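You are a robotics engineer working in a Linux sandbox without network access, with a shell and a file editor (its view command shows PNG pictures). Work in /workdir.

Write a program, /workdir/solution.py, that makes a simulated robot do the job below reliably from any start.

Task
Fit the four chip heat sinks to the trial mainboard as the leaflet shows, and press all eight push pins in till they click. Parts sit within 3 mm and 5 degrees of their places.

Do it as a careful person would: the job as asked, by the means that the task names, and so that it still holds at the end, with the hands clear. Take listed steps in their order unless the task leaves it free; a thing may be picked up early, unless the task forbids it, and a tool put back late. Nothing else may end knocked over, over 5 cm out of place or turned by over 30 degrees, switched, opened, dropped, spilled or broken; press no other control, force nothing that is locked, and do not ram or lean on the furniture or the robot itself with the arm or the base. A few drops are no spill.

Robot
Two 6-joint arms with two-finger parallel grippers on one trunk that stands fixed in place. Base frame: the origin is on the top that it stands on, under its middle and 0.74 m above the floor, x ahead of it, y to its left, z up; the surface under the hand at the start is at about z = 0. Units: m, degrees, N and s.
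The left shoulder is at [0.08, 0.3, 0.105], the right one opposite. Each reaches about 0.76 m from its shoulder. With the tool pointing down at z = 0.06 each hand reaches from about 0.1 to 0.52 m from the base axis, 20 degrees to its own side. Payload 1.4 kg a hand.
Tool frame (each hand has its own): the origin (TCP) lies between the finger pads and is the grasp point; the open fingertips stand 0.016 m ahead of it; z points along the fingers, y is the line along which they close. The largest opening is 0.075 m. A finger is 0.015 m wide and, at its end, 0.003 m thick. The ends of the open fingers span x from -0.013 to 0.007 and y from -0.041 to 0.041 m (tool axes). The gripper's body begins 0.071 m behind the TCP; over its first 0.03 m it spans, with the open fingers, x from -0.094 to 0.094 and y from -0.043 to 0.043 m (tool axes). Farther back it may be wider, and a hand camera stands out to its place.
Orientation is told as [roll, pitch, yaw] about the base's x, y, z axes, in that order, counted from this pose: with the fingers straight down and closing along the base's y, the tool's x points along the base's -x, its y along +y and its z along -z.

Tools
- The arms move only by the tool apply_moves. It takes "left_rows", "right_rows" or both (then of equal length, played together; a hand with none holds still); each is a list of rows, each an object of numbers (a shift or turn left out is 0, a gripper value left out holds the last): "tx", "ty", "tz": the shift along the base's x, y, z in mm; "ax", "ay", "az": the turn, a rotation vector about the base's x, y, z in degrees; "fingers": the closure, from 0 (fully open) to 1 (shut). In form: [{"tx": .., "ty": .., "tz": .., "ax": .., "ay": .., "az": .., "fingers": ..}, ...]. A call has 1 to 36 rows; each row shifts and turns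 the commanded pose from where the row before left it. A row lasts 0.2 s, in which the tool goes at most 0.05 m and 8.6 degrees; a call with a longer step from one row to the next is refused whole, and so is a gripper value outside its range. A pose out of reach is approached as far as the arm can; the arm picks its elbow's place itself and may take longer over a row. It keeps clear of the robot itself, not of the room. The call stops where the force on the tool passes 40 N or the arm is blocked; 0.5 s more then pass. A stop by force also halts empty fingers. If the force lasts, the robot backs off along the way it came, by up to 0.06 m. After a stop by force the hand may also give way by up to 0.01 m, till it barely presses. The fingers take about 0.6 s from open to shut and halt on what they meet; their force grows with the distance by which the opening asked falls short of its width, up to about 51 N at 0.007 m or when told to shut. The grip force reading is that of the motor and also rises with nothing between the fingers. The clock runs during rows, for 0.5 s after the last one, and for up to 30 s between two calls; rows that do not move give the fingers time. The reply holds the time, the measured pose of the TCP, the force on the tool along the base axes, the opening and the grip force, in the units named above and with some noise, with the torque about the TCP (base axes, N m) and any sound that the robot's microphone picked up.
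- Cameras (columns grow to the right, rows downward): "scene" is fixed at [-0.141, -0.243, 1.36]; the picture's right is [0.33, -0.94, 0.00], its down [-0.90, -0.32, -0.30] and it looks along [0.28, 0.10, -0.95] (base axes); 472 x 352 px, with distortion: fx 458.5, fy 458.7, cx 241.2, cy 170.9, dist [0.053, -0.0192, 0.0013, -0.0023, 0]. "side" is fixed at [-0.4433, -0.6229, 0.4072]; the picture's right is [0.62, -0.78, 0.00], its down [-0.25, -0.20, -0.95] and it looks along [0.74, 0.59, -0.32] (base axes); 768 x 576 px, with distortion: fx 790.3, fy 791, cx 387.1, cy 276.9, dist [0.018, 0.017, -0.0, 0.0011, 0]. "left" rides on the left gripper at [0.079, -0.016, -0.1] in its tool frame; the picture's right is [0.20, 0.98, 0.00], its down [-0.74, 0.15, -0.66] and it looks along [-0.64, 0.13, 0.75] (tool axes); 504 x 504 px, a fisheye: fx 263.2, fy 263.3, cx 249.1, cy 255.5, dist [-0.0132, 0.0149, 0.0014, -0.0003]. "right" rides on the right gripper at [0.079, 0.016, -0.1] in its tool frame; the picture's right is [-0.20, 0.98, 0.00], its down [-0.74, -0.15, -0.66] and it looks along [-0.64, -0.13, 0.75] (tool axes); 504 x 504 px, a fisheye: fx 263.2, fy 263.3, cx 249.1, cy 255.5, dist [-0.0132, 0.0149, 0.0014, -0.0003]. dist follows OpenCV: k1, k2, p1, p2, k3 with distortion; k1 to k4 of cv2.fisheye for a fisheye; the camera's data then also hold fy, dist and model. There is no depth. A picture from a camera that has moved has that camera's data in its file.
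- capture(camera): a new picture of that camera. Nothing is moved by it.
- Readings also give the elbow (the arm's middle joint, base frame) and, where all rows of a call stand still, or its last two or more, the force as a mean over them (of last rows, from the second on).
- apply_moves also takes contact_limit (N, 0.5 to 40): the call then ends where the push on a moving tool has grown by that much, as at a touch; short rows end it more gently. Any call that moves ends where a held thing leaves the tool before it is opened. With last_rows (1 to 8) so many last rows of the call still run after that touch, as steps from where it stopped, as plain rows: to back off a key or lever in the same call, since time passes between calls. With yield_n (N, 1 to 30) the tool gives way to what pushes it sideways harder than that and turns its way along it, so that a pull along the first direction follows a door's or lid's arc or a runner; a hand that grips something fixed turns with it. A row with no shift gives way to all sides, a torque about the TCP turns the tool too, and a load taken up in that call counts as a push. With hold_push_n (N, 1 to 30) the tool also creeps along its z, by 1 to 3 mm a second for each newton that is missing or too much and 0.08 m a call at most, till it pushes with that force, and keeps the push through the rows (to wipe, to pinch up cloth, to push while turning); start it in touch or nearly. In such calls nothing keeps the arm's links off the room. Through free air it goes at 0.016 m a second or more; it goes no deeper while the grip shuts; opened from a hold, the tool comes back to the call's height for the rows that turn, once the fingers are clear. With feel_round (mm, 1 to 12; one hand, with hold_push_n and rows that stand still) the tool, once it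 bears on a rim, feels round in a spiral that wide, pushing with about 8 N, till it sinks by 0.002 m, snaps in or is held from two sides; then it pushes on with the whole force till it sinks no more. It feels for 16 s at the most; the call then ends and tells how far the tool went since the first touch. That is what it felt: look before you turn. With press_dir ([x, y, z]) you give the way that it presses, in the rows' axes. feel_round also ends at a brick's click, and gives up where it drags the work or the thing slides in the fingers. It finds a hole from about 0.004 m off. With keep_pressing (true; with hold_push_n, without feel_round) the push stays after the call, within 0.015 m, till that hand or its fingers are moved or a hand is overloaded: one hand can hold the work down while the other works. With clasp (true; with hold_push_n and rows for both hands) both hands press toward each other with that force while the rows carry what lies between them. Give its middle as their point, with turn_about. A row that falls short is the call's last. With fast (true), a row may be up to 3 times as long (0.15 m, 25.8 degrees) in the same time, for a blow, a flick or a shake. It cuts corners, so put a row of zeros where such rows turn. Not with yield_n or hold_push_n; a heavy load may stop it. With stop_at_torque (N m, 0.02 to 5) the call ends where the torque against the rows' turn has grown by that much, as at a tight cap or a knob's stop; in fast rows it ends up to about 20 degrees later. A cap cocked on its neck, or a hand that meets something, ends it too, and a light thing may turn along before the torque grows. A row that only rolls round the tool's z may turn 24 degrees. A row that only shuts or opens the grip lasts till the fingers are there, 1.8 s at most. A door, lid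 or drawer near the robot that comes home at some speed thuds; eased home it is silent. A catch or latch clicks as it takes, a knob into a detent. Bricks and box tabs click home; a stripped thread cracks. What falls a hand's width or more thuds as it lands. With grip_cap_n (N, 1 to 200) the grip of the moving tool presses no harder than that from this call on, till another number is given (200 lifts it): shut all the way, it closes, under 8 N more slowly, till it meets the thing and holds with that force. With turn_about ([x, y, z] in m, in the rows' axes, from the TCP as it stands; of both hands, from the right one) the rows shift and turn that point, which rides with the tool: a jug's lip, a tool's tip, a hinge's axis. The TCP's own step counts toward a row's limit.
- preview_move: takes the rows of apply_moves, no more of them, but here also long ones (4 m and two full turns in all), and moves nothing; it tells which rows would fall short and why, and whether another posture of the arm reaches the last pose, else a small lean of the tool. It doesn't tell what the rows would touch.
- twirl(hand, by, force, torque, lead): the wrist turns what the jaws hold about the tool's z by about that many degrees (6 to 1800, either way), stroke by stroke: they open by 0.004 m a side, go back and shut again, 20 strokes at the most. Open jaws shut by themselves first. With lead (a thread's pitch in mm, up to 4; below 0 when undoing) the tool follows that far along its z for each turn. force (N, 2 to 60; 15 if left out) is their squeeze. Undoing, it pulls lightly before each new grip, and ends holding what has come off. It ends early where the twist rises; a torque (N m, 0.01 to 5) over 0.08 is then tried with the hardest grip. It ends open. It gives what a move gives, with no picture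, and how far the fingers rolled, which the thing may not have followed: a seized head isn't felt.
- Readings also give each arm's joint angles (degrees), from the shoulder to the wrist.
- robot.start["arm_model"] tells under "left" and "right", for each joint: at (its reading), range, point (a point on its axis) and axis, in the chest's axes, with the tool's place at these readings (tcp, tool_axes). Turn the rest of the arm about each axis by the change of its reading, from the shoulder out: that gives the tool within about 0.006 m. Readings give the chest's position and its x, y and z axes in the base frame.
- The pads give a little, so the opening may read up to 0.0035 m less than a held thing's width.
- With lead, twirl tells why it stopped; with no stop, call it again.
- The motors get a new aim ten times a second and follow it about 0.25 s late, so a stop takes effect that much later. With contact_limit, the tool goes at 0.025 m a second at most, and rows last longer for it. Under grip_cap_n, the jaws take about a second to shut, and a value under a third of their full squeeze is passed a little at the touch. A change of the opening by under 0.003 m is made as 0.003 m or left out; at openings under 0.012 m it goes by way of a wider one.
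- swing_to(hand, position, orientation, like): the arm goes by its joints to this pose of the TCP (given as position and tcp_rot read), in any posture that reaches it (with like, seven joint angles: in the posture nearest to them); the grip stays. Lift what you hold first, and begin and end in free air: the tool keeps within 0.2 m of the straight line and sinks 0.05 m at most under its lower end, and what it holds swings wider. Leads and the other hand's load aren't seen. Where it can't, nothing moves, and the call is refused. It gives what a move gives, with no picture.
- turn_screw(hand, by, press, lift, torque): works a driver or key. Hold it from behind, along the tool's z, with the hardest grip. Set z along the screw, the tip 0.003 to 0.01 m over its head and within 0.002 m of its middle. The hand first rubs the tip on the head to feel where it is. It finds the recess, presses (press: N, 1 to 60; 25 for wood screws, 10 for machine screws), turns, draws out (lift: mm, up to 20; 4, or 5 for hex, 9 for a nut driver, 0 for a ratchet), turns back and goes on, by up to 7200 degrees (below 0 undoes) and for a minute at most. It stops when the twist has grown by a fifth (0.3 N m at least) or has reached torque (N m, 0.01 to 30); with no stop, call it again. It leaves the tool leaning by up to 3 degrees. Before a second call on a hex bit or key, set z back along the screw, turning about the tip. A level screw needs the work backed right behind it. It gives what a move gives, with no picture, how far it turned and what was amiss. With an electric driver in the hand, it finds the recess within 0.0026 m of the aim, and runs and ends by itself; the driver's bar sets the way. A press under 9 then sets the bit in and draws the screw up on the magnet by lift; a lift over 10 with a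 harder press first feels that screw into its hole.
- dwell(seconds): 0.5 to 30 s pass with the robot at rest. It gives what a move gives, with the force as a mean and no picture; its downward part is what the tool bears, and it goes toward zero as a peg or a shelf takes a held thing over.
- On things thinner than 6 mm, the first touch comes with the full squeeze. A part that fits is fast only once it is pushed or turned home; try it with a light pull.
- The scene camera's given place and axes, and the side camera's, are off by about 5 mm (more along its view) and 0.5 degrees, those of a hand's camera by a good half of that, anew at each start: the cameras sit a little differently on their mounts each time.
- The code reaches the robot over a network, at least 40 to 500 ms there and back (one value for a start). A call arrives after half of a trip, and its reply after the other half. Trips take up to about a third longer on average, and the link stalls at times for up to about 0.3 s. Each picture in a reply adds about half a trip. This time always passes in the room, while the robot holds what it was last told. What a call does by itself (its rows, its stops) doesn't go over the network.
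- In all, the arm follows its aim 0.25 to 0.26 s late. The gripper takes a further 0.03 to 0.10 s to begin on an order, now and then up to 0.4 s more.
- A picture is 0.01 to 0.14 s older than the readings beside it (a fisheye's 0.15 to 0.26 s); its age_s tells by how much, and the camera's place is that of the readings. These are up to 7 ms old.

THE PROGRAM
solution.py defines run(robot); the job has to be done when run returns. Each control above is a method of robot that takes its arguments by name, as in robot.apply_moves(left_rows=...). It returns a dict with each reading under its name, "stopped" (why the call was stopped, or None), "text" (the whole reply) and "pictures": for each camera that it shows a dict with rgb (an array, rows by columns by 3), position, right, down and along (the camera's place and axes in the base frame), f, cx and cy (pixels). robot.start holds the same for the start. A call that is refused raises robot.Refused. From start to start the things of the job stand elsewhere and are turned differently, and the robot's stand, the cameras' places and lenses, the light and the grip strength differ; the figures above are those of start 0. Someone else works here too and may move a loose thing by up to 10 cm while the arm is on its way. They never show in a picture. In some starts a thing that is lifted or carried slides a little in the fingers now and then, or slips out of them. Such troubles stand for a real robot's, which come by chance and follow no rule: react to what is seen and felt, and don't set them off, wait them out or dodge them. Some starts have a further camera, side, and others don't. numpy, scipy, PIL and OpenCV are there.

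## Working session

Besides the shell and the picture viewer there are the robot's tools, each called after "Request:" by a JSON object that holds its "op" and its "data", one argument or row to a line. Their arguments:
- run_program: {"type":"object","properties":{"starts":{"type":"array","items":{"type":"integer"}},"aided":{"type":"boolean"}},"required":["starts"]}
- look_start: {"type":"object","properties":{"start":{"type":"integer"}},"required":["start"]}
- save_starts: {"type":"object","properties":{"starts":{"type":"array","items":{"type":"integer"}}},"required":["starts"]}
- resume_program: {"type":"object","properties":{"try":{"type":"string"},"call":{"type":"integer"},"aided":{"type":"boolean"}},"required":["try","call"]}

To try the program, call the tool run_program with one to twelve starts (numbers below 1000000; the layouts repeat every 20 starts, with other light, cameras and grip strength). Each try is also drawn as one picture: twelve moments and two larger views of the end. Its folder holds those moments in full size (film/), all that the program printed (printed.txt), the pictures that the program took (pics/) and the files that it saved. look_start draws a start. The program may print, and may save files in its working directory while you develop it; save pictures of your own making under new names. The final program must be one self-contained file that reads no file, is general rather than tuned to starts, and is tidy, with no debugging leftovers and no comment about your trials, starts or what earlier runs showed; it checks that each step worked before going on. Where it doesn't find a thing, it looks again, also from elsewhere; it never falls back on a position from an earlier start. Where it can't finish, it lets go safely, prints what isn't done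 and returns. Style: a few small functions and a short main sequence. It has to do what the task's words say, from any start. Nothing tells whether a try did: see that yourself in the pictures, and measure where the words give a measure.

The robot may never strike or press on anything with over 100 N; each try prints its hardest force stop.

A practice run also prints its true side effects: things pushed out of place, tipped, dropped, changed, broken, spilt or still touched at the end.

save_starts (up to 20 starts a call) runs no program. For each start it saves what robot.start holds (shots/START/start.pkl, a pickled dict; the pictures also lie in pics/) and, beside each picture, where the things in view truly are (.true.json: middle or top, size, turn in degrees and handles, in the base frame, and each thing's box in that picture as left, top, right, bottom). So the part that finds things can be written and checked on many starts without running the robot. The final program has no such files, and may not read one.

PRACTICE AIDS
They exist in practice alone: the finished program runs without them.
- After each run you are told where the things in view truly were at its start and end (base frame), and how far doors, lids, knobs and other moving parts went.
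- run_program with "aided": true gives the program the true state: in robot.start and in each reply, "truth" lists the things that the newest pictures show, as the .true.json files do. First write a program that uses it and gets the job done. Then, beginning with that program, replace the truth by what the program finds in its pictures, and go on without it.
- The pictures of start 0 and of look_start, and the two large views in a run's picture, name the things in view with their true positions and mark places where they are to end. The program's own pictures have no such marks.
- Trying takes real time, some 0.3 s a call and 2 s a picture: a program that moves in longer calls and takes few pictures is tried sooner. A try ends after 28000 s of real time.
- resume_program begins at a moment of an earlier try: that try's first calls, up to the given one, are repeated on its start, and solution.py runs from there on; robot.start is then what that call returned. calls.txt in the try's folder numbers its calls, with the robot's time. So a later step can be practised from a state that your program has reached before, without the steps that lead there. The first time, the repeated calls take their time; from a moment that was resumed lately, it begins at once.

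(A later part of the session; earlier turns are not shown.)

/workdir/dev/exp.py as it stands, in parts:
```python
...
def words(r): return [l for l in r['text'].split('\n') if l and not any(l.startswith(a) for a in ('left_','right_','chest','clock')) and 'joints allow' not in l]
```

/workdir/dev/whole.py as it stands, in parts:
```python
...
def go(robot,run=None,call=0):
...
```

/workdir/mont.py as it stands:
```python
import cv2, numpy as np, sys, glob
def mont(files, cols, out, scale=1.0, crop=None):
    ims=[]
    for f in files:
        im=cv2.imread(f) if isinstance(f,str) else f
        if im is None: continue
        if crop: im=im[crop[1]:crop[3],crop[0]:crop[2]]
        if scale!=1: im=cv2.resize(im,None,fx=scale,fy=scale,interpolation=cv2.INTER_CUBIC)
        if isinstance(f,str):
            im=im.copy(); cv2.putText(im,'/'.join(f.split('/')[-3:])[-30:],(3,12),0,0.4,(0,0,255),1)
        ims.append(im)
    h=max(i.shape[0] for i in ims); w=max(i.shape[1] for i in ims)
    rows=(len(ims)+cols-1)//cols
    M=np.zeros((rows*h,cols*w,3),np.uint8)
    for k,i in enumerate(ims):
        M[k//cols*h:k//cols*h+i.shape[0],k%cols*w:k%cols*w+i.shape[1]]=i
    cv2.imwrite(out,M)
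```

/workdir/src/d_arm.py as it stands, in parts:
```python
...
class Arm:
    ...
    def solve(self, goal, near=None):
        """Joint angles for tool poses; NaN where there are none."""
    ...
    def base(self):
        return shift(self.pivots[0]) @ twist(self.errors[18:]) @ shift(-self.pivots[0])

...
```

```bash
cd /workdir && grep -n "preview" -A9 runs/047_start46/tap.txt | head -32 | cut -c1-330; python - <<'E'
import sys; sys.path.insert(0,'/workdir')
from mont import mont; import glob
fs=sorted(glob.glob('runs/047_start43/pics/*scene.png'))[1:3]+sorted(glob.glob('runs/047_start43/pics/*left.png'))[1:5]
mont(fs,3,'o.png',0.8)
E
```

```text
107:107 preview_move {'left_rows': 12} None None None None None ['every row is in reach']
108-108 apply_moves {'left_rows': 2, 'grip_cap_n': 200} None [0.1319, 0.5812, 0.197] [1.4, 0.4, -0.1] 0.0635 0.2 []
109-109 apply_moves {'left_rows': 23} None [0.1152, 0.4377, 0.055] [-0.3, 1.2, 1.7] 0.0635 0.0 []
110-110 capture {'camera': 'left'} None None None None None 
111-111 apply_moves {'left_rows': 5} None [0.1142, 0.4377, 0.0338] [0.3, 0.5, 2.5] 0.0635 0.1 []
112-112 apply_moves {'left_rows': 3} None [0.1142, 0.4369, 0.0325] [-1.6, -0.5, 0.0] 0.0635 0.1 []
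113-113 apply_moves {'left_rows': 3} None [0.1151, 0.438, 0.0325] [0.2, 1.5, 0.3] 0.0635 0.0 []
114-114 apply_moves {'left_rows': 3} None [0.1148, 0.4388, 0.0345] [0.6, 0.6, -0.8] 0.0635 0.0 []
115-115 apply_moves {'left_rows': 3} None [0.1144, 0.4375, 0.0319] [-0.5, -0.6, -0.5] 0.0635 0.2 []
116-116 apply_moves {'left_rows': 3} None [0.1158, 0.4377, 0.032] [-1.0, 0.3, -0.6] 0.0635 0.1 []
--
129:129 preview_move {'left_rows': 12} None None None None None ['every row is in reach']
130-130 apply_moves {'left_rows': 2, 'grip_cap_n': 200} None [0.1345, 0.5832, 0.2047] [-0.9, -2.9, -2.3] 0.0635 0.1 []
131-131 apply_moves {'left_rows': 15} None [0.1168, 0.4364, 0.0595] [1.9, 2.0, 0.4] 0.0635 0.0 []
132-132 capture {'camera': 'left'} None None None None None 
133-133 apply_moves {'left_rows': 6} None [0.1174, 0.436, 0.0372] [-0.4, 0.6, 2.3] 0.0635 0.1 []
134-134 apply_moves {'left_rows': 3} None [0.1167, 0.435, 0.0348] [-0.4, -2.0, -1.6] 0.0635 0.0 []
135-135 apply_moves {'left_rows': 3} None [0.1174, 0.4377, 0.0371] [1.0, 2.1, 0.9] 0.0635 0.0 []
136-136 apply_moves {'left_rows': 3} None [0.1173, 0.4369, 0.0347] [-1.0, -2.5, -0.5] 0.0635 0.1 []
137-137 apply_moves {'left_rows': 3} None [0.1173, 0.4369, 0.0369] [0.9, 2.0, 1.4] 0.0635 0.1 []
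138-138 apply_moves {'left_rows': 3} None [0.1175, 0.4362, 0.0338] [-1.5, -2.4, -1.4] 0.0635 0.1 []
--
151:151 preview_move {'left_rows': 12} None None None None None ['every row is in reach']
152-152 apply_moves {'left_rows': 2, 'grip_cap_n': 200} None [0.1344, 0.581, 0.2051] [-0.4, -2.4, -3.0] 0.0635 0.0 []
153-153 apply_moves {'left_rows': 23} None [0.1253, 0.4343, 0.0649] [0.6, 1.7, 0.4] 0.0635 0.0 []
154-154 capture {'camera': 'left'} None None None None None 
155-155 apply_moves {'left_rows': 6} None [0.1231, 0.4343, 0.0424] [0.4, -0.9, 1.3] 0.0635 0.1 []
156-156 apply_moves {'left_rows': 3} None [0.1229, 0.4339, 0.0412] [0.4, 0.3, 0.9] 0.0635 0.1 []
157-157 apply_moves {'left_rows': 3} None [0.1217, 0.4331, 0.0384] [-0.6, -0.5, 0.6] 0.0635 0.1 []
158-158 apply_moves {'left_rows': 3} None [0.1226, 0.4336, 0.0394] [1.2, 1.0, 0.5] 0.0635 0.0 []
159-159 apply_moves {'left_rows': 3} None [0.1226, 0.4334, 0.0396] [0.7, 0.0, 1.1] 0.0635 0.1 []
160-160 apply_moves {'left_rows': 3} None [0.1237, 0.4344, 0.0386] [-1.8, -1.4, -1.5] 0.0635 0.0 []
```

View /workdir/o.png

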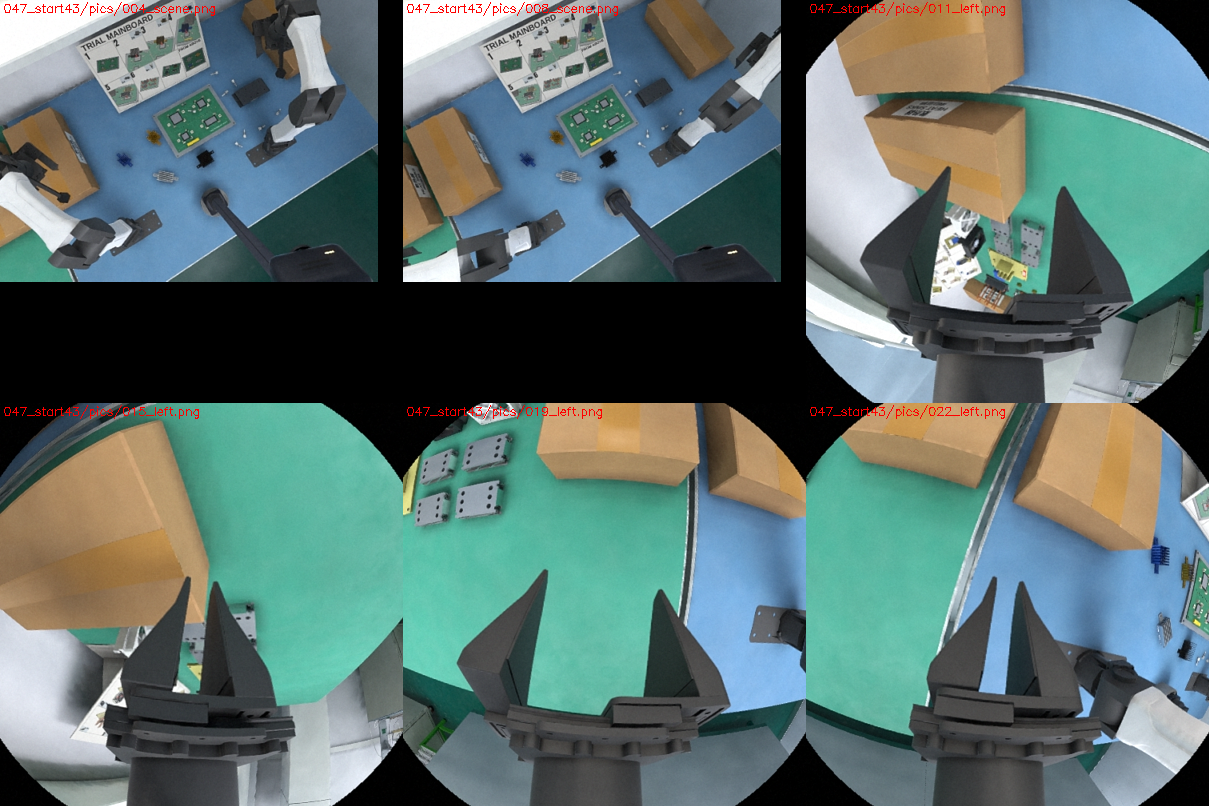

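```bash
cd /workdir && sed -n '117,122p;139,144p' runs/047_start46/tap.txt | cut -c1-330; head -30 runs/047_start46/log.txt | tail -12; sed -n '118,121p' runs/047_start46/calls.txt | cut -c1-400
```

```text
117 apply_moves {'left_rows': 3} None [0.1152, 0.4393, 0.0345] [1.5, -0.3, -1.1] 0.0635 0.1 []
118 apply_moves {'left_rows': 3} None [0.1137, 0.4383, 0.0314] [-1.1, -2.5, 0.6] 0.0635 0.1 []
119 apply_moves {'left_rows': 3} None [0.1147, 0.439, 0.0338] [-0.6, 1.0, -1.2] 0.0635 0.0 []
120 apply_moves {'left_rows': 6, 'contact_limit': 25} None [0.1152, 0.4379, 0.0305] [-1.7, 1.1, 1.1] 0.0635 0.1 []
121 apply_moves {'left_rows': 10} None [0.1166, 0.4374, 0.0977] [-2.0, -0.3, -2.0] 0.0635 0.1 []
122 apply_moves {'left_rows': 23} None [0.1323, 0.5824, 0.2054] [-0.1, -2.9, -1.8] 0.0635 0.1 []
139 apply_moves {'left_rows': 3} None [0.1177, 0.4376, 0.0367] [0.3, 3.2, 0.9] 0.0635 0.0 []
140 apply_moves {'left_rows': 3} None [0.1171, 0.4356, 0.0335] [0.1, -2.1, -0.7] 0.0635 0.1 []
141 apply_moves {'left_rows': 3} None [0.1179, 0.4382, 0.0349] [0.4, -1.3, -1.0] 0.0635 0.0 []
142 apply_moves {'left_rows': 8, 'contact_limit': 25} None [0.1176, 0.436, 0.0289] [-0.6, 2.3, 0.8] 0.0635 0.1 []
143 apply_moves {'left_rows': 10} None [0.1189, 0.4336, 0.095] [-0.8, -0.2, -2.1] 0.0635 0.1 []
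144 apply_moves {'left_rows': 15} None [0.1345, 0.5795, 0.2046] [-1.5, -1.9, -2.7] 0.0635 0.1 []
pick black left 193 3.438 [123.37 440.91  -0.54]
  spot 0.823 0.709 [1.34 0.01 0.27 0.07 0.1  0.66]
  down False
  down [-0.12 -1.1   6.89] [-1.7, 1.1, 1.1]
TROUBLE the fingers do not get down round the black part
== stand_back call 120 cpu 55
search ['black'] [ 0.12  0.44 -0.  ]
found black 0.695 [124.11 440.33   2.39] [ 0. -0.  1.]
== clear_board call 128 cpu 57
== fit_sink black call 128 cpu 58
pick black left 79 3.43 [124.11 440.33   2.39]
  spot 0.824 0.721 [-0.43  1.36 -1.73 -0.   -0.01 -0.21]
118 295.5 s apply_moves
119 296.8 s apply_moves
120 298.7 s apply_moves
121 301.5 s apply_moves
```

```bash
cd /workdir && cat > solution.py <<'E'
import sys; sys.path.insert(0,'/workdir/dev')
from whole import *
def run(robot):
    r=robot.start; LOG(r['left_position'],r['left_tcp_rot'],r['left_joint angles'])
    for dz in [0,-2,-2,-2,-2,-2,-2,-2,-2,2,2,2,2,2,2]:
        r=robot.apply_moves(left_rows=[{'tz':dz}]+STILL*2); LOG(dz,r['left_position'],r['left_tcp_rot'],r['left_joint angles'],r['left_force'],words(r))
E
```

```text
(no output)
```

Request:
{"op": "resume_program", "data": {
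  "try": "047_start46",
  "call": 119,
  "aided": true
}}

```text
start 46: the program ran to its end; ended at 316 s after 15 calls; force stops 0; side effects: none; picture: runs/048_start46/film.png
truly, at the start (base frame, m): chip heat sink middle [0.123, 0.435, 0.013], turned 131.0 degrees; chip heat sink middle [0.353, 0.571, 0.009], turned -85.0 degrees; chip heat sink middle [0.277, 0.459, 0.012], turned 117.0 degrees; chip heat sink middle [0.185, 0.226, 0.008], turned -111.0 degrees; push pin middle [0.117, -0.025, 0.004], turned 28.0 degrees; push pin middle [0.179, 0.001, 0.004], turned 158.0 degrees; push pin middle [0.563, 0.073, 0.004], turned -10.0 degrees; push pin middle [0.244, 0.176, 0.004], turned -23.0 degrees; push pin middle [0.439, -0.09, 0.004], turned 158.0 degrees; push pin middle [0.357, 0.075, 0.005], turned 41.0 degrees; push pin middle [0.252, 0.04, 0.004], turned 26.0 degrees; push pin middle [0.381, 0.013, 0.004], turned 80.0 degrees; carton middle [0.48, -0.255, 0.045], turned 0.0 degrees; trial mainboard leaflet middle [0.587, 0.364, 0.133], turned -80.0 degrees; carton middle [0.607, -0.35, 0.51], turned -90.0 degrees
truly, at the end (base frame, m): chip heat sink middle [0.123, 0.435, 0.013], turned 131.0 degrees; chip heat sink middle [0.353, 0.571, 0.009], turned -85.0 degrees; chip heat sink middle [0.277, 0.459, 0.012], turned 117.0 degrees; chip heat sink middle [0.185, 0.226, 0.008], turned -111.0 degrees; push pin middle [0.117, -0.025, 0.004], turned 28.0 degrees; push pin middle [0.179, 0.001, 0.004], turned 158.0 degrees; push pin middle [0.563, 0.073, 0.004], turned -10.0 degrees; push pin middle [0.244, 0.176, 0.004], turned -23.0 degrees; push pin middle [0.439, -0.09, 0.004], turned 158.0 degrees; push pin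 middle [0.357, 0.075, 0.005], turned 41.0 degrees; push pin middle [0.252, 0.04, 0.004], turned 26.0 degrees; push pin middle [0.381, 0.013, 0.004], turned 80.0 degrees
```

```bash
cd /workdir && cut -c1-250 runs/048_start46/log.txt
```

```text
[0.1146, 0.4391, 0.0339] [-2.1, -7.3, -47.2] [-59.5, -24.9, 0.0, 143.9, 65.1, 83.6, -107.1]
0 [0.1147, 0.4392, 0.0339] [-2.1, -7.3, -47.2] [-59.5, -24.9, 0.0, 143.9, 65.1, 83.6, -107.1] [0.8, 0.4, -0.9] []
-2 [0.1148, 0.4394, 0.0339] [-2.1, -7.3, -47.2] [-59.5, -24.9, 0.0, 143.9, 65.1, 83.6, -107.1] [0.2, 0.5, -0.4] []
-2 [0.1154, 0.4396, 0.0339] [-1.9, -7.2, -47.3] [-59.4, -24.9, 0.0, 143.9, 64.9, 83.6, -107.1] [0.5, -0.2, 0.8] []
-2 [0.1153, 0.44, 0.0328] [-1.8, -7.2, -47.3] [-59.5, -24.9, 0.0, 144.2, 64.5, 83.6, -107.1] [0.8, 0.1, 2.1] []
-2 [0.1154, 0.4402, 0.0309] [-1.6, -7.1, -47.3] [-59.6, -24.9, 0.0, 144.6, 63.9, 83.6, -107.1] [-0.6, 0.5, 1.2] []
-2 [0.1158, 0.441, 0.0287] [-1.5, -7.1, -47.4] [-59.5, -24.6, 0.0, 145.0, 63.2, 83.6, -107.2] [-0.7, -0.2, 2.3] []
-2 [0.1157, 0.4407, 0.0267] [-1.5, -7.1, -47.4] [-59.5, -24.5, 0.0, 145.4, 62.7, 83.6, -107.2] [-0.2, -0.7, 1.3] []
-2 [0.1161, 0.4407, 0.0255] [-1.5, -7.1, -47.5] [-59.4, -24.4, 0.0, 145.7, 62.2, 83.6, -107.2] [-1.2, 1.1, 1.0] []
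-2 [0.1158, 0.4408, 0.0231] [-1.5, -7.1, -47.4] [-59.5, -24.2, 0.0, 146.1, 61.7, 83.6, -107.2] [-0.1, 0.5, 0.9] []
2 [0.1159, 0.4405, 0.0231] [-1.5, -7.1, -47.5] [-59.4, -24.2, 0.0, 146.1, 61.7, 83.6, -107.2] [-0.7, -0.1, 0.8] []
2 [0.1155, 0.4402, 0.0233] [-1.6, -7.2, -47.4] [-59.5, -24.2, 0.0, 146.0, 61.9, 83.6, -107.2] [-0.3, 0.2, -0.2] []
2 [0.1146, 0.4387, 0.0237] [-2.0, -7.3, -47.4] [-59.5, -24.2, 0.0, 146.0, 62.3, 83.6, -107.2] [-0.8, 0.9, -2.6] []
2 [0.1144, 0.4383, 0.0255] [-2.2, -7.3, -47.3] [-59.5, -24.3, 0.0, 145.6, 63.0, 83.6, -107.2] [-0.3, 0.5, -1.8] []
2 [0.1148, 0.4381, 0.0272] [-2.2, -7.3, -47.4] [-59.4, -24.5, 0.0, 145.3, 63.4, 83.6, -107.1] [0.1, 0.5, -1.1] []
2 [0.1148, 0.4387, 0.0294] [-2.1, -7.3, -47.3] [-59.4, -24.6, 0.0, 144.8, 64.0, 83.6, -107.2] [0.3, -0.9, -1.7] []
```

```bash
cd /workdir && ls runs/047_start46/*.gz | tr '\n' ' '; cat > solution.py <<'E'
import sys; sys.path.insert(0,'/workdir/dev')
from whole import *
import whole
f=Arm.follow
def g(a,path,rest=2,**o):
    q0=a.q; r=f(a,path,rest,**o); aim=a.solve(a.base@a.aim,a.motors)
    LOG('fol',len(path),(np.array(path[-1])-q0)/DEG,'miss',(a.q-path[-1])/DEG,'aim-mot',(aim-a.motors)/DEG); return r
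Arm.follow=g
def stop(b): LOG(b.arms[0].lead/DEG); raise ValueError
lib.stand_back=stop
def run(robot): whole.go(robot,'047_start46',106)
E
```

```text
runs/047_start46/ck_106.gz runs/047_start46/ck_120.gz runs/047_start46/ck_128.gz runs/047_start46/ck_142.gz runs/047_start46/ck_150.gz runs/047_start46/ck_164.gz runs/047_start46/ck_172.gz runs/047_start46/ck_187.gz runs/047_start46/ck_193.gz runs/047_start46/ck_208.gz 
```

Request:
{"op": "resume_program", "data": {
  "try": "047_start46",
  "call": 106,
  "aided": true
}}

```text
start 46: the program ran to its end; ended at 273 s after 14 calls; force stops 0; side effects: none; picture: runs/049_start46/film.png
truly, at the start (base frame, m): chip heat sink middle [0.123, 0.435, 0.013], turned 131.0 degrees; chip heat sink middle [0.353, 0.571, 0.009], turned -85.0 degrees; chip heat sink middle [0.277, 0.459, 0.012], turned 117.0 degrees; chip heat sink middle [0.185, 0.226, 0.008], turned -111.0 degrees; push pin middle [0.117, -0.025, 0.004], turned 28.0 degrees; push pin middle [0.179, 0.001, 0.004], turned 158.0 degrees; push pin middle [0.563, 0.073, 0.004], turned -10.0 degrees; push pin middle [0.244, 0.176, 0.004], turned -23.0 degrees; push pin middle [0.439, -0.09, 0.004], turned 158.0 degrees; push pin middle [0.357, 0.075, 0.005], turned 41.0 degrees; push pin middle [0.252, 0.04, 0.004], turned 26.0 degrees; push pin middle [0.381, 0.013, 0.004], turned 80.0 degrees; carton middle [0.48, -0.255, 0.045], turned 0.0 degrees; trial mainboard leaflet middle [0.587, 0.364, 0.133], turned -80.0 degrees; carton middle [0.607, -0.35, 0.51], turned -90.0 degrees
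truly, at the end (base frame, m): chip heat sink middle [0.123, 0.435, 0.013], turned 131.0 degrees; chip heat sink middle [0.353, 0.571, 0.009], turned -85.0 degrees; chip heat sink middle [0.277, 0.459, 0.012], turned 117.0 degrees; chip heat sink middle [0.185, 0.226, 0.008], turned -111.0 degrees; push pin middle [0.117, -0.025, 0.004], turned 28.0 degrees; push pin middle [0.179, 0.001, 0.004], turned 158.0 degrees; push pin middle [0.563, 0.073, 0.004], turned -10.0 degrees; push pin middle [0.244, 0.176, 0.004], turned -23.0 degrees; push pin middle [0.439, -0.09, 0.004], turned 158.0 degrees; push pin middle [0.357, 0.075, 0.005], turned 41.0 degrees; push pin middle [0.252, 0.04, 0.004], turned 26.0 degrees
1 troubles; py", line 9, in stop
    def stop(b): LOG(b.arms[0].lead/DEG); raise ValueError
                                          ^^^^^^^^^^^^^^^^
ValueError
```

```bash
cd /workdir && cut -c1-250 runs/049_start46/log.txt | head -24
```

```text
== clear_board call 106 cpu 1
== fit_sink black call 106 cpu 1
pick black left 193 3.438 [123.37 440.91  -0.54]
fol 21 [  14.41  -26.51   52.4    -5.16   -9.1  -110.38] miss [ 0.56 -0.79  0.25  0.08 -0.01  0.58] aim-mot [-0.24  0.07  0.3  -0.47 -0.43 -1.  ]
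  spot 0.823 0.631 [ 1.16  0.19  0.49 -0.    0.    0.62]
fol 3 [-0.25  2.3   4.07 -6.07 -0.05  0.36] miss [ 0.13 -0.22 -0.23  0.69 -0.01  0.44] aim-mot [-0.45  0.8   0.73 -1.11 -0.42 -0.17]
fol 1 [-0.14  0.58  0.   -0.52  0.   -0.45] miss [ 0.14  0.01 -0.04  0.43 -0.    0.37] aim-mot [-0.56  0.62  0.05 -0.93 -0.04 -0.86]
fol 1 [-0.22  0.    0.   -0.61  0.   -0.55] miss [ 0.22 -0.1   0.    0.53 -0.    0.35] aim-mot [-0.7   0.15 -0.06 -1.03 -0.07 -0.84]
fol 1 [-0.23  0.    0.   -0.56  0.    0.  ] miss [ 0.23  0.02 -0.03  0.53  0.    0.04] aim-mot [-0.66 -0.08  0.04 -1.03 -0.01 -0.3 ]
fol 1 [-0.34 -0.26  0.    0.    0.   -0.9 ] miss [ 0.17 -0.52  0.    0.17  0.    0.14] aim-mot [-0.52 -0.12 -0.06 -0.22  0.02 -0.64]
fol 1 [ 0.    1.19  0.   -0.53  0.    0.48] miss [ 0.   -0.01 -0.01  0.49 -0.    0.21] aim-mot [-0.29  0.64  0.02 -0.99 -0.01 -0.02]
fol 1 [ 0.    0.    0.   -0.73  0.   -0.31] miss [ 0.2   0.05 -0.03  0.51 -0.    0.29] aim-mot [-0.32 -0.01  0.   -1.   -0.07 -0.82]
fol 1 [-0.32 -0.52  0.    0.    0.   -0.68] miss [ 0.21 -0.61 -0.03  0.2  -0.    0.19] aim-mot [-0.56  0.05  0.01 -0.25 -0.06 -0.72]
fol 1 [ 0.    1.17  0.   -0.48  0.    0.57] miss [ 0.   -0.1   0.01  0.39  0.01  0.5 ] aim-mot [-0.29  0.73 -0.07 -0.89 -0.07 -0.36]
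fol 4 [-0.08  0.1   2.13 -3.09  0.   -0.72] miss [ 0.08 -0.01 -1.33  1.92  0.03  0.63] aim-mot [-0.65  0.66  1.88 -2.41 -0.05 -1.2 ]
  down False
  down [-0.73 -1.1   4.36] [-0.5, 1.5, 1.0]
TROUBLE the fingers do not get down round the black part
== stand_back call 120 cpu 2
[[-0.39 -0.47 -0.6  -0.5  -0.43 -0.56]
 [ 0.24  0.65  0.54  0.47  0.4   0.07]]
Traceback (most recent call last):
  File "/workdir/dev/whole.py", line 28, in go
    try: lib.run(robot)
```

```bash
cd /workdir && cat > solution.py <<'E'
import sys; sys.path.insert(0,'/workdir/dev')
from whole import *
def run(robot):
    r=robot.start; LOG(r['left_position'],r['left_tcp_rot'],r['left_joint angles'])
    for dz,o in [(-3.5,dict(contact_limit=25)),(0,{}),(3.5,{}),(-3.5,{}),(3.5,{}),(-3.5,dict(contact_limit=25)),(3.5,{}),(-3.5,dict(contact_limit=40)),(3.5,{})]:
        r=robot.apply_moves(left_rows=[{'tz':dz}]*4+STILL*2,**o); LOG(dz,o,r['clock'],r['left_position'],r['left_joint angles'],r['left_force'],words(r))
E
```

```text
(no output)
```

Request:
{"op": "resume_program", "data": {
  "try": "047_start46",
  "call": 119,
  "aided": true
}}

```text
start 46: the program ran to its end; ended at 313 s after 9 calls; force stops 0; side effects: none; picture: runs/050_start46/film.png
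truly, at the start (base frame, m): chip heat sink middle [0.123, 0.435, 0.013], turned 131.0 degrees; chip heat sink middle [0.353, 0.571, 0.009], turned -85.0 degrees; chip heat sink middle [0.277, 0.459, 0.012], turned 117.0 degrees; chip heat sink middle [0.185, 0.226, 0.008], turned -111.0 degrees; push pin middle [0.117, -0.025, 0.004], turned 28.0 degrees; push pin middle [0.179, 0.001, 0.004], turned 158.0 degrees; push pin middle [0.563, 0.073, 0.004], turned -10.0 degrees; push pin middle [0.244, 0.176, 0.004], turned -23.0 degrees; push pin middle [0.439, -0.09, 0.004], turned 158.0 degrees; push pin middle [0.357, 0.075, 0.005], turned 41.0 degrees; push pin middle [0.252, 0.04, 0.004], turned 26.0 degrees; push pin middle [0.381, 0.013, 0.004], turned 80.0 degrees; carton middle [0.48, -0.255, 0.045], turned 0.0 degrees; trial mainboard leaflet middle [0.587, 0.364, 0.133], turned -80.0 degrees; carton middle [0.607, -0.35, 0.51], turned -90.0 degrees
truly, at the end (base frame, m): chip heat sink middle [0.123, 0.435, 0.013], turned 131.0 degrees; chip heat sink middle [0.353, 0.571, 0.009], turned -85.0 degrees; chip heat sink middle [0.277, 0.459, 0.012], turned 117.0 degrees; chip heat sink middle [0.185, 0.226, 0.008], turned -111.0 degrees; push pin middle [0.117, -0.025, 0.004], turned 28.0 degrees; push pin middle [0.179, 0.001, 0.004], turned 158.0 degrees; push pin middle [0.563, 0.073, 0.004], turned -10.0 degrees; push pin middle [0.244, 0.176, 0.004], turned -23.0 degrees; push pin middle [0.439, -0.09, 0.004], turned 158.0 degrees; push pin middle [0.357, 0.075, 0.005], turned 41.0 degrees; push pin middle [0.252, 0.04, 0.004], turned 26.0 degrees
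```

```bash
cd /workdir && cut -c1-250 runs/050_start46/log.txt | head -24
```

```text
[0.1146, 0.4391, 0.0339] [-2.1, -7.3, -47.2] [-59.5, -24.9, 0.0, 143.9, 65.1, 83.6, -107.1]
-3.5 {'contact_limit': 25} 298.6 [0.1164, 0.4414, 0.0254] [-59.5, -24.3, 0.0, 145.6, 62.1, 83.6, -107.2] [-0.1, -1.0, 1.6] []
0 {} 300.5 [0.1163, 0.4413, 0.0254] [-59.5, -24.3, 0.0, 145.6, 62.1, 83.6, -107.2] [-0.6, -0.6, 1.3] []
3.5 {} 302.3 [0.1145, 0.4387, 0.0328] [-59.5, -24.7, 0.0, 144.0, 65.0, 83.6, -107.2] [-0.3, -0.2, -1.6] []
-3.5 {} 304.1 [0.1158, 0.4411, 0.0256] [-59.6, -24.4, 0.0, 145.5, 62.3, 83.6, -107.3] [0.8, 1.1, 1.1] []
3.5 {} 306.0 [0.1148, 0.4385, 0.0335] [-59.4, -24.8, 0.0, 143.9, 65.1, 83.6, -107.2] [-0.1, 0.0, -1.8] []
-3.5 {'contact_limit': 25} 307.9 [0.1164, 0.4408, 0.0258] [-59.4, -24.4, 0.0, 145.6, 62.3, 83.6, -107.2] [-0.5, -0.1, 1.4] []
3.5 {} 309.7 [0.1148, 0.4383, 0.0338] [-59.5, -24.9, 0.0, 144.0, 65.2, 83.6, -107.2] [0.1, 0.1, -2.4] []
-3.5 {'contact_limit': 40} 311.6 [0.1159, 0.4408, 0.026] [-59.5, -24.5, 0.0, 145.5, 62.4, 83.6, -107.3] [0.2, -0.5, 2.5] []
3.5 {} 313.4 [0.1148, 0.4383, 0.0337] [-59.4, -24.9, 0.0, 143.9, 65.2, 83.6, -107.3] [-0.1, -0.1, -1.5] []
```

```bash
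cd /workdir && cat > solution.py <<'E'
import sys; sys.path.insert(0,'/workdir/dev')
from whole import *
def run(robot):
    def show(t,r): LOG(t,r['clock'],r['left_position'],r['left_tcp_rot'],r['left_joint angles'],words(r)); return r
    r=show('up',robot.apply_moves(left_rows=[{'tz':20,'tx':20}]*4+STILL*2))
    P=np.array(r['left_position']); O=r['left_tcp_rot']; J=r['left_joint angles']
    for d in ([0,0,0],[0,0,0.004],[0,0,0]):
        r=show(d,robot.swing_to(hand='left',position=(P+d).tolist(),orientation=O,like=J))
        for k in (1,-1):
            robot.apply_moves(left_rows=[{'tz':15*k}]*2+STILL*2); r=show(k,robot.apply_moves(left_rows=[{'tz':-15*k}]*2+STILL*2))
E
```

```text
(no output)
```

Request:
{"op": "resume_program", "data": {
  "try": "047_start46",
  "call": 119,
  "aided": true
}}

```text
start 46: the program ran to its end; ended at 319 s after 16 calls; force stops 0; side effects: none; picture: runs/051_start46/film.png
truly, at the start (base frame, m): chip heat sink middle [0.123, 0.435, 0.013], turned 131.0 degrees; chip heat sink middle [0.353, 0.571, 0.009], turned -85.0 degrees; chip heat sink middle [0.277, 0.459, 0.012], turned 117.0 degrees; chip heat sink middle [0.185, 0.226, 0.008], turned -111.0 degrees; push pin middle [0.117, -0.025, 0.004], turned 28.0 degrees; push pin middle [0.179, 0.001, 0.004], turned 158.0 degrees; push pin middle [0.563, 0.073, 0.004], turned -10.0 degrees; push pin middle [0.244, 0.176, 0.004], turned -23.0 degrees; push pin middle [0.439, -0.09, 0.004], turned 158.0 degrees; push pin middle [0.357, 0.075, 0.005], turned 41.0 degrees; push pin middle [0.252, 0.04, 0.004], turned 26.0 degrees; push pin middle [0.381, 0.013, 0.004], turned 80.0 degrees; carton middle [0.48, -0.255, 0.045], turned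 0.0 degrees; trial mainboard leaflet middle [0.587, 0.364, 0.133], turned -80.0 degrees; carton middle [0.607, -0.35, 0.51], turned -90.0 degrees
truly, at the end (base frame, m): chip heat sink middle [0.126, 0.436, 0.013], turned 134.0 degrees; chip heat sink middle [0.353, 0.571, 0.009], turned -85.0 degrees; chip heat sink middle [0.277, 0.459, 0.012], turned 117.0 degrees; chip heat sink middle [0.185, 0.226, 0.008], turned -111.0 degrees; push pin middle [0.117, -0.025, 0.004], turned 28.0 degrees; push pin middle [0.179, 0.001, 0.004], turned 158.0 degrees; push pin middle [0.563, 0.073, 0.004], turned -10.0 degrees; push pin middle [0.244, 0.176, 0.004], turned -23.0 degrees; push pin middle [0.439, -0.09, 0.004], turned 158.0 degrees; push pin middle [0.357, 0.075, 0.005], turned 41.0 degrees; push pin middle [0.252, 0.04, 0.004], turned 26.0 degrees; trial mainboard leaflet middle [0.587, 0.364, 0.133], turned -80.0 degrees; carton middle [0.48, 0.775, 0.045], turned 0.0 degrees
```

```bash
cd /workdir && cut -c1-250 runs/051_start46/log.txt | head -24
```

```text
up 298.6 [0.194, 0.4414, 0.1154] [-1.5, -6.9, -47.7] [-39.6, -15.8, 0.0, 119.5, 77.5, 83.1, -87.5] []
[0, 0, 0] 299.5 [0.194, 0.4419, 0.1155] [-1.4, -6.8, -47.7] [-39.7, -15.9, 0.0, 119.5, 77.5, 83.1, -87.5] []
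1 302.4 [0.1945, 0.442, 0.1182] [-1.3, -6.8, -47.8] [-39.6, -15.9, 0.0, 118.9, 77.9, 83.1, -87.5] []
-1 305.3 [0.1932, 0.441, 0.1125] [-1.7, -6.8, -47.7] [-39.6, -15.9, 0.0, 120.1, 77.1, 83.1, -87.5] []
[0, 0, 0.004] 306.1 [0.1931, 0.4408, 0.1163] [-1.7, -6.8, -47.7] [-39.6, -15.9, 0.0, 119.3, 78.0, 83.1, -87.5] []
1 309.0 [0.1934, 0.4414, 0.1214] [-1.6, -6.8, -47.7] [-39.7, -15.8, 0.0, 118.0, 79.0, 83.1, -87.5] []
-1 311.9 [0.1927, 0.4408, 0.1159] [-1.8, -6.8, -47.6] [-39.7, -15.8, 0.0, 119.3, 78.0, 83.1, -87.5] []
[0, 0, 0] 312.7 [0.193, 0.4412, 0.1158] [-1.7, -6.8, -47.6] [-39.7, -15.8, 0.0, 119.3, 77.9, 83.1, -87.5] []
1 315.6 [0.194, 0.4417, 0.1172] [-1.5, -6.8, -47.7] [-39.6, -15.8, 0.0, 119.0, 78.0, 83.1, -87.5] []
-1 318.5 [0.1934, 0.441, 0.1123] [-1.7, -6.8, -47.7] [-39.6, -15.8, 0.0, 120.1, 77.1, 83.1, -87.5] []
```

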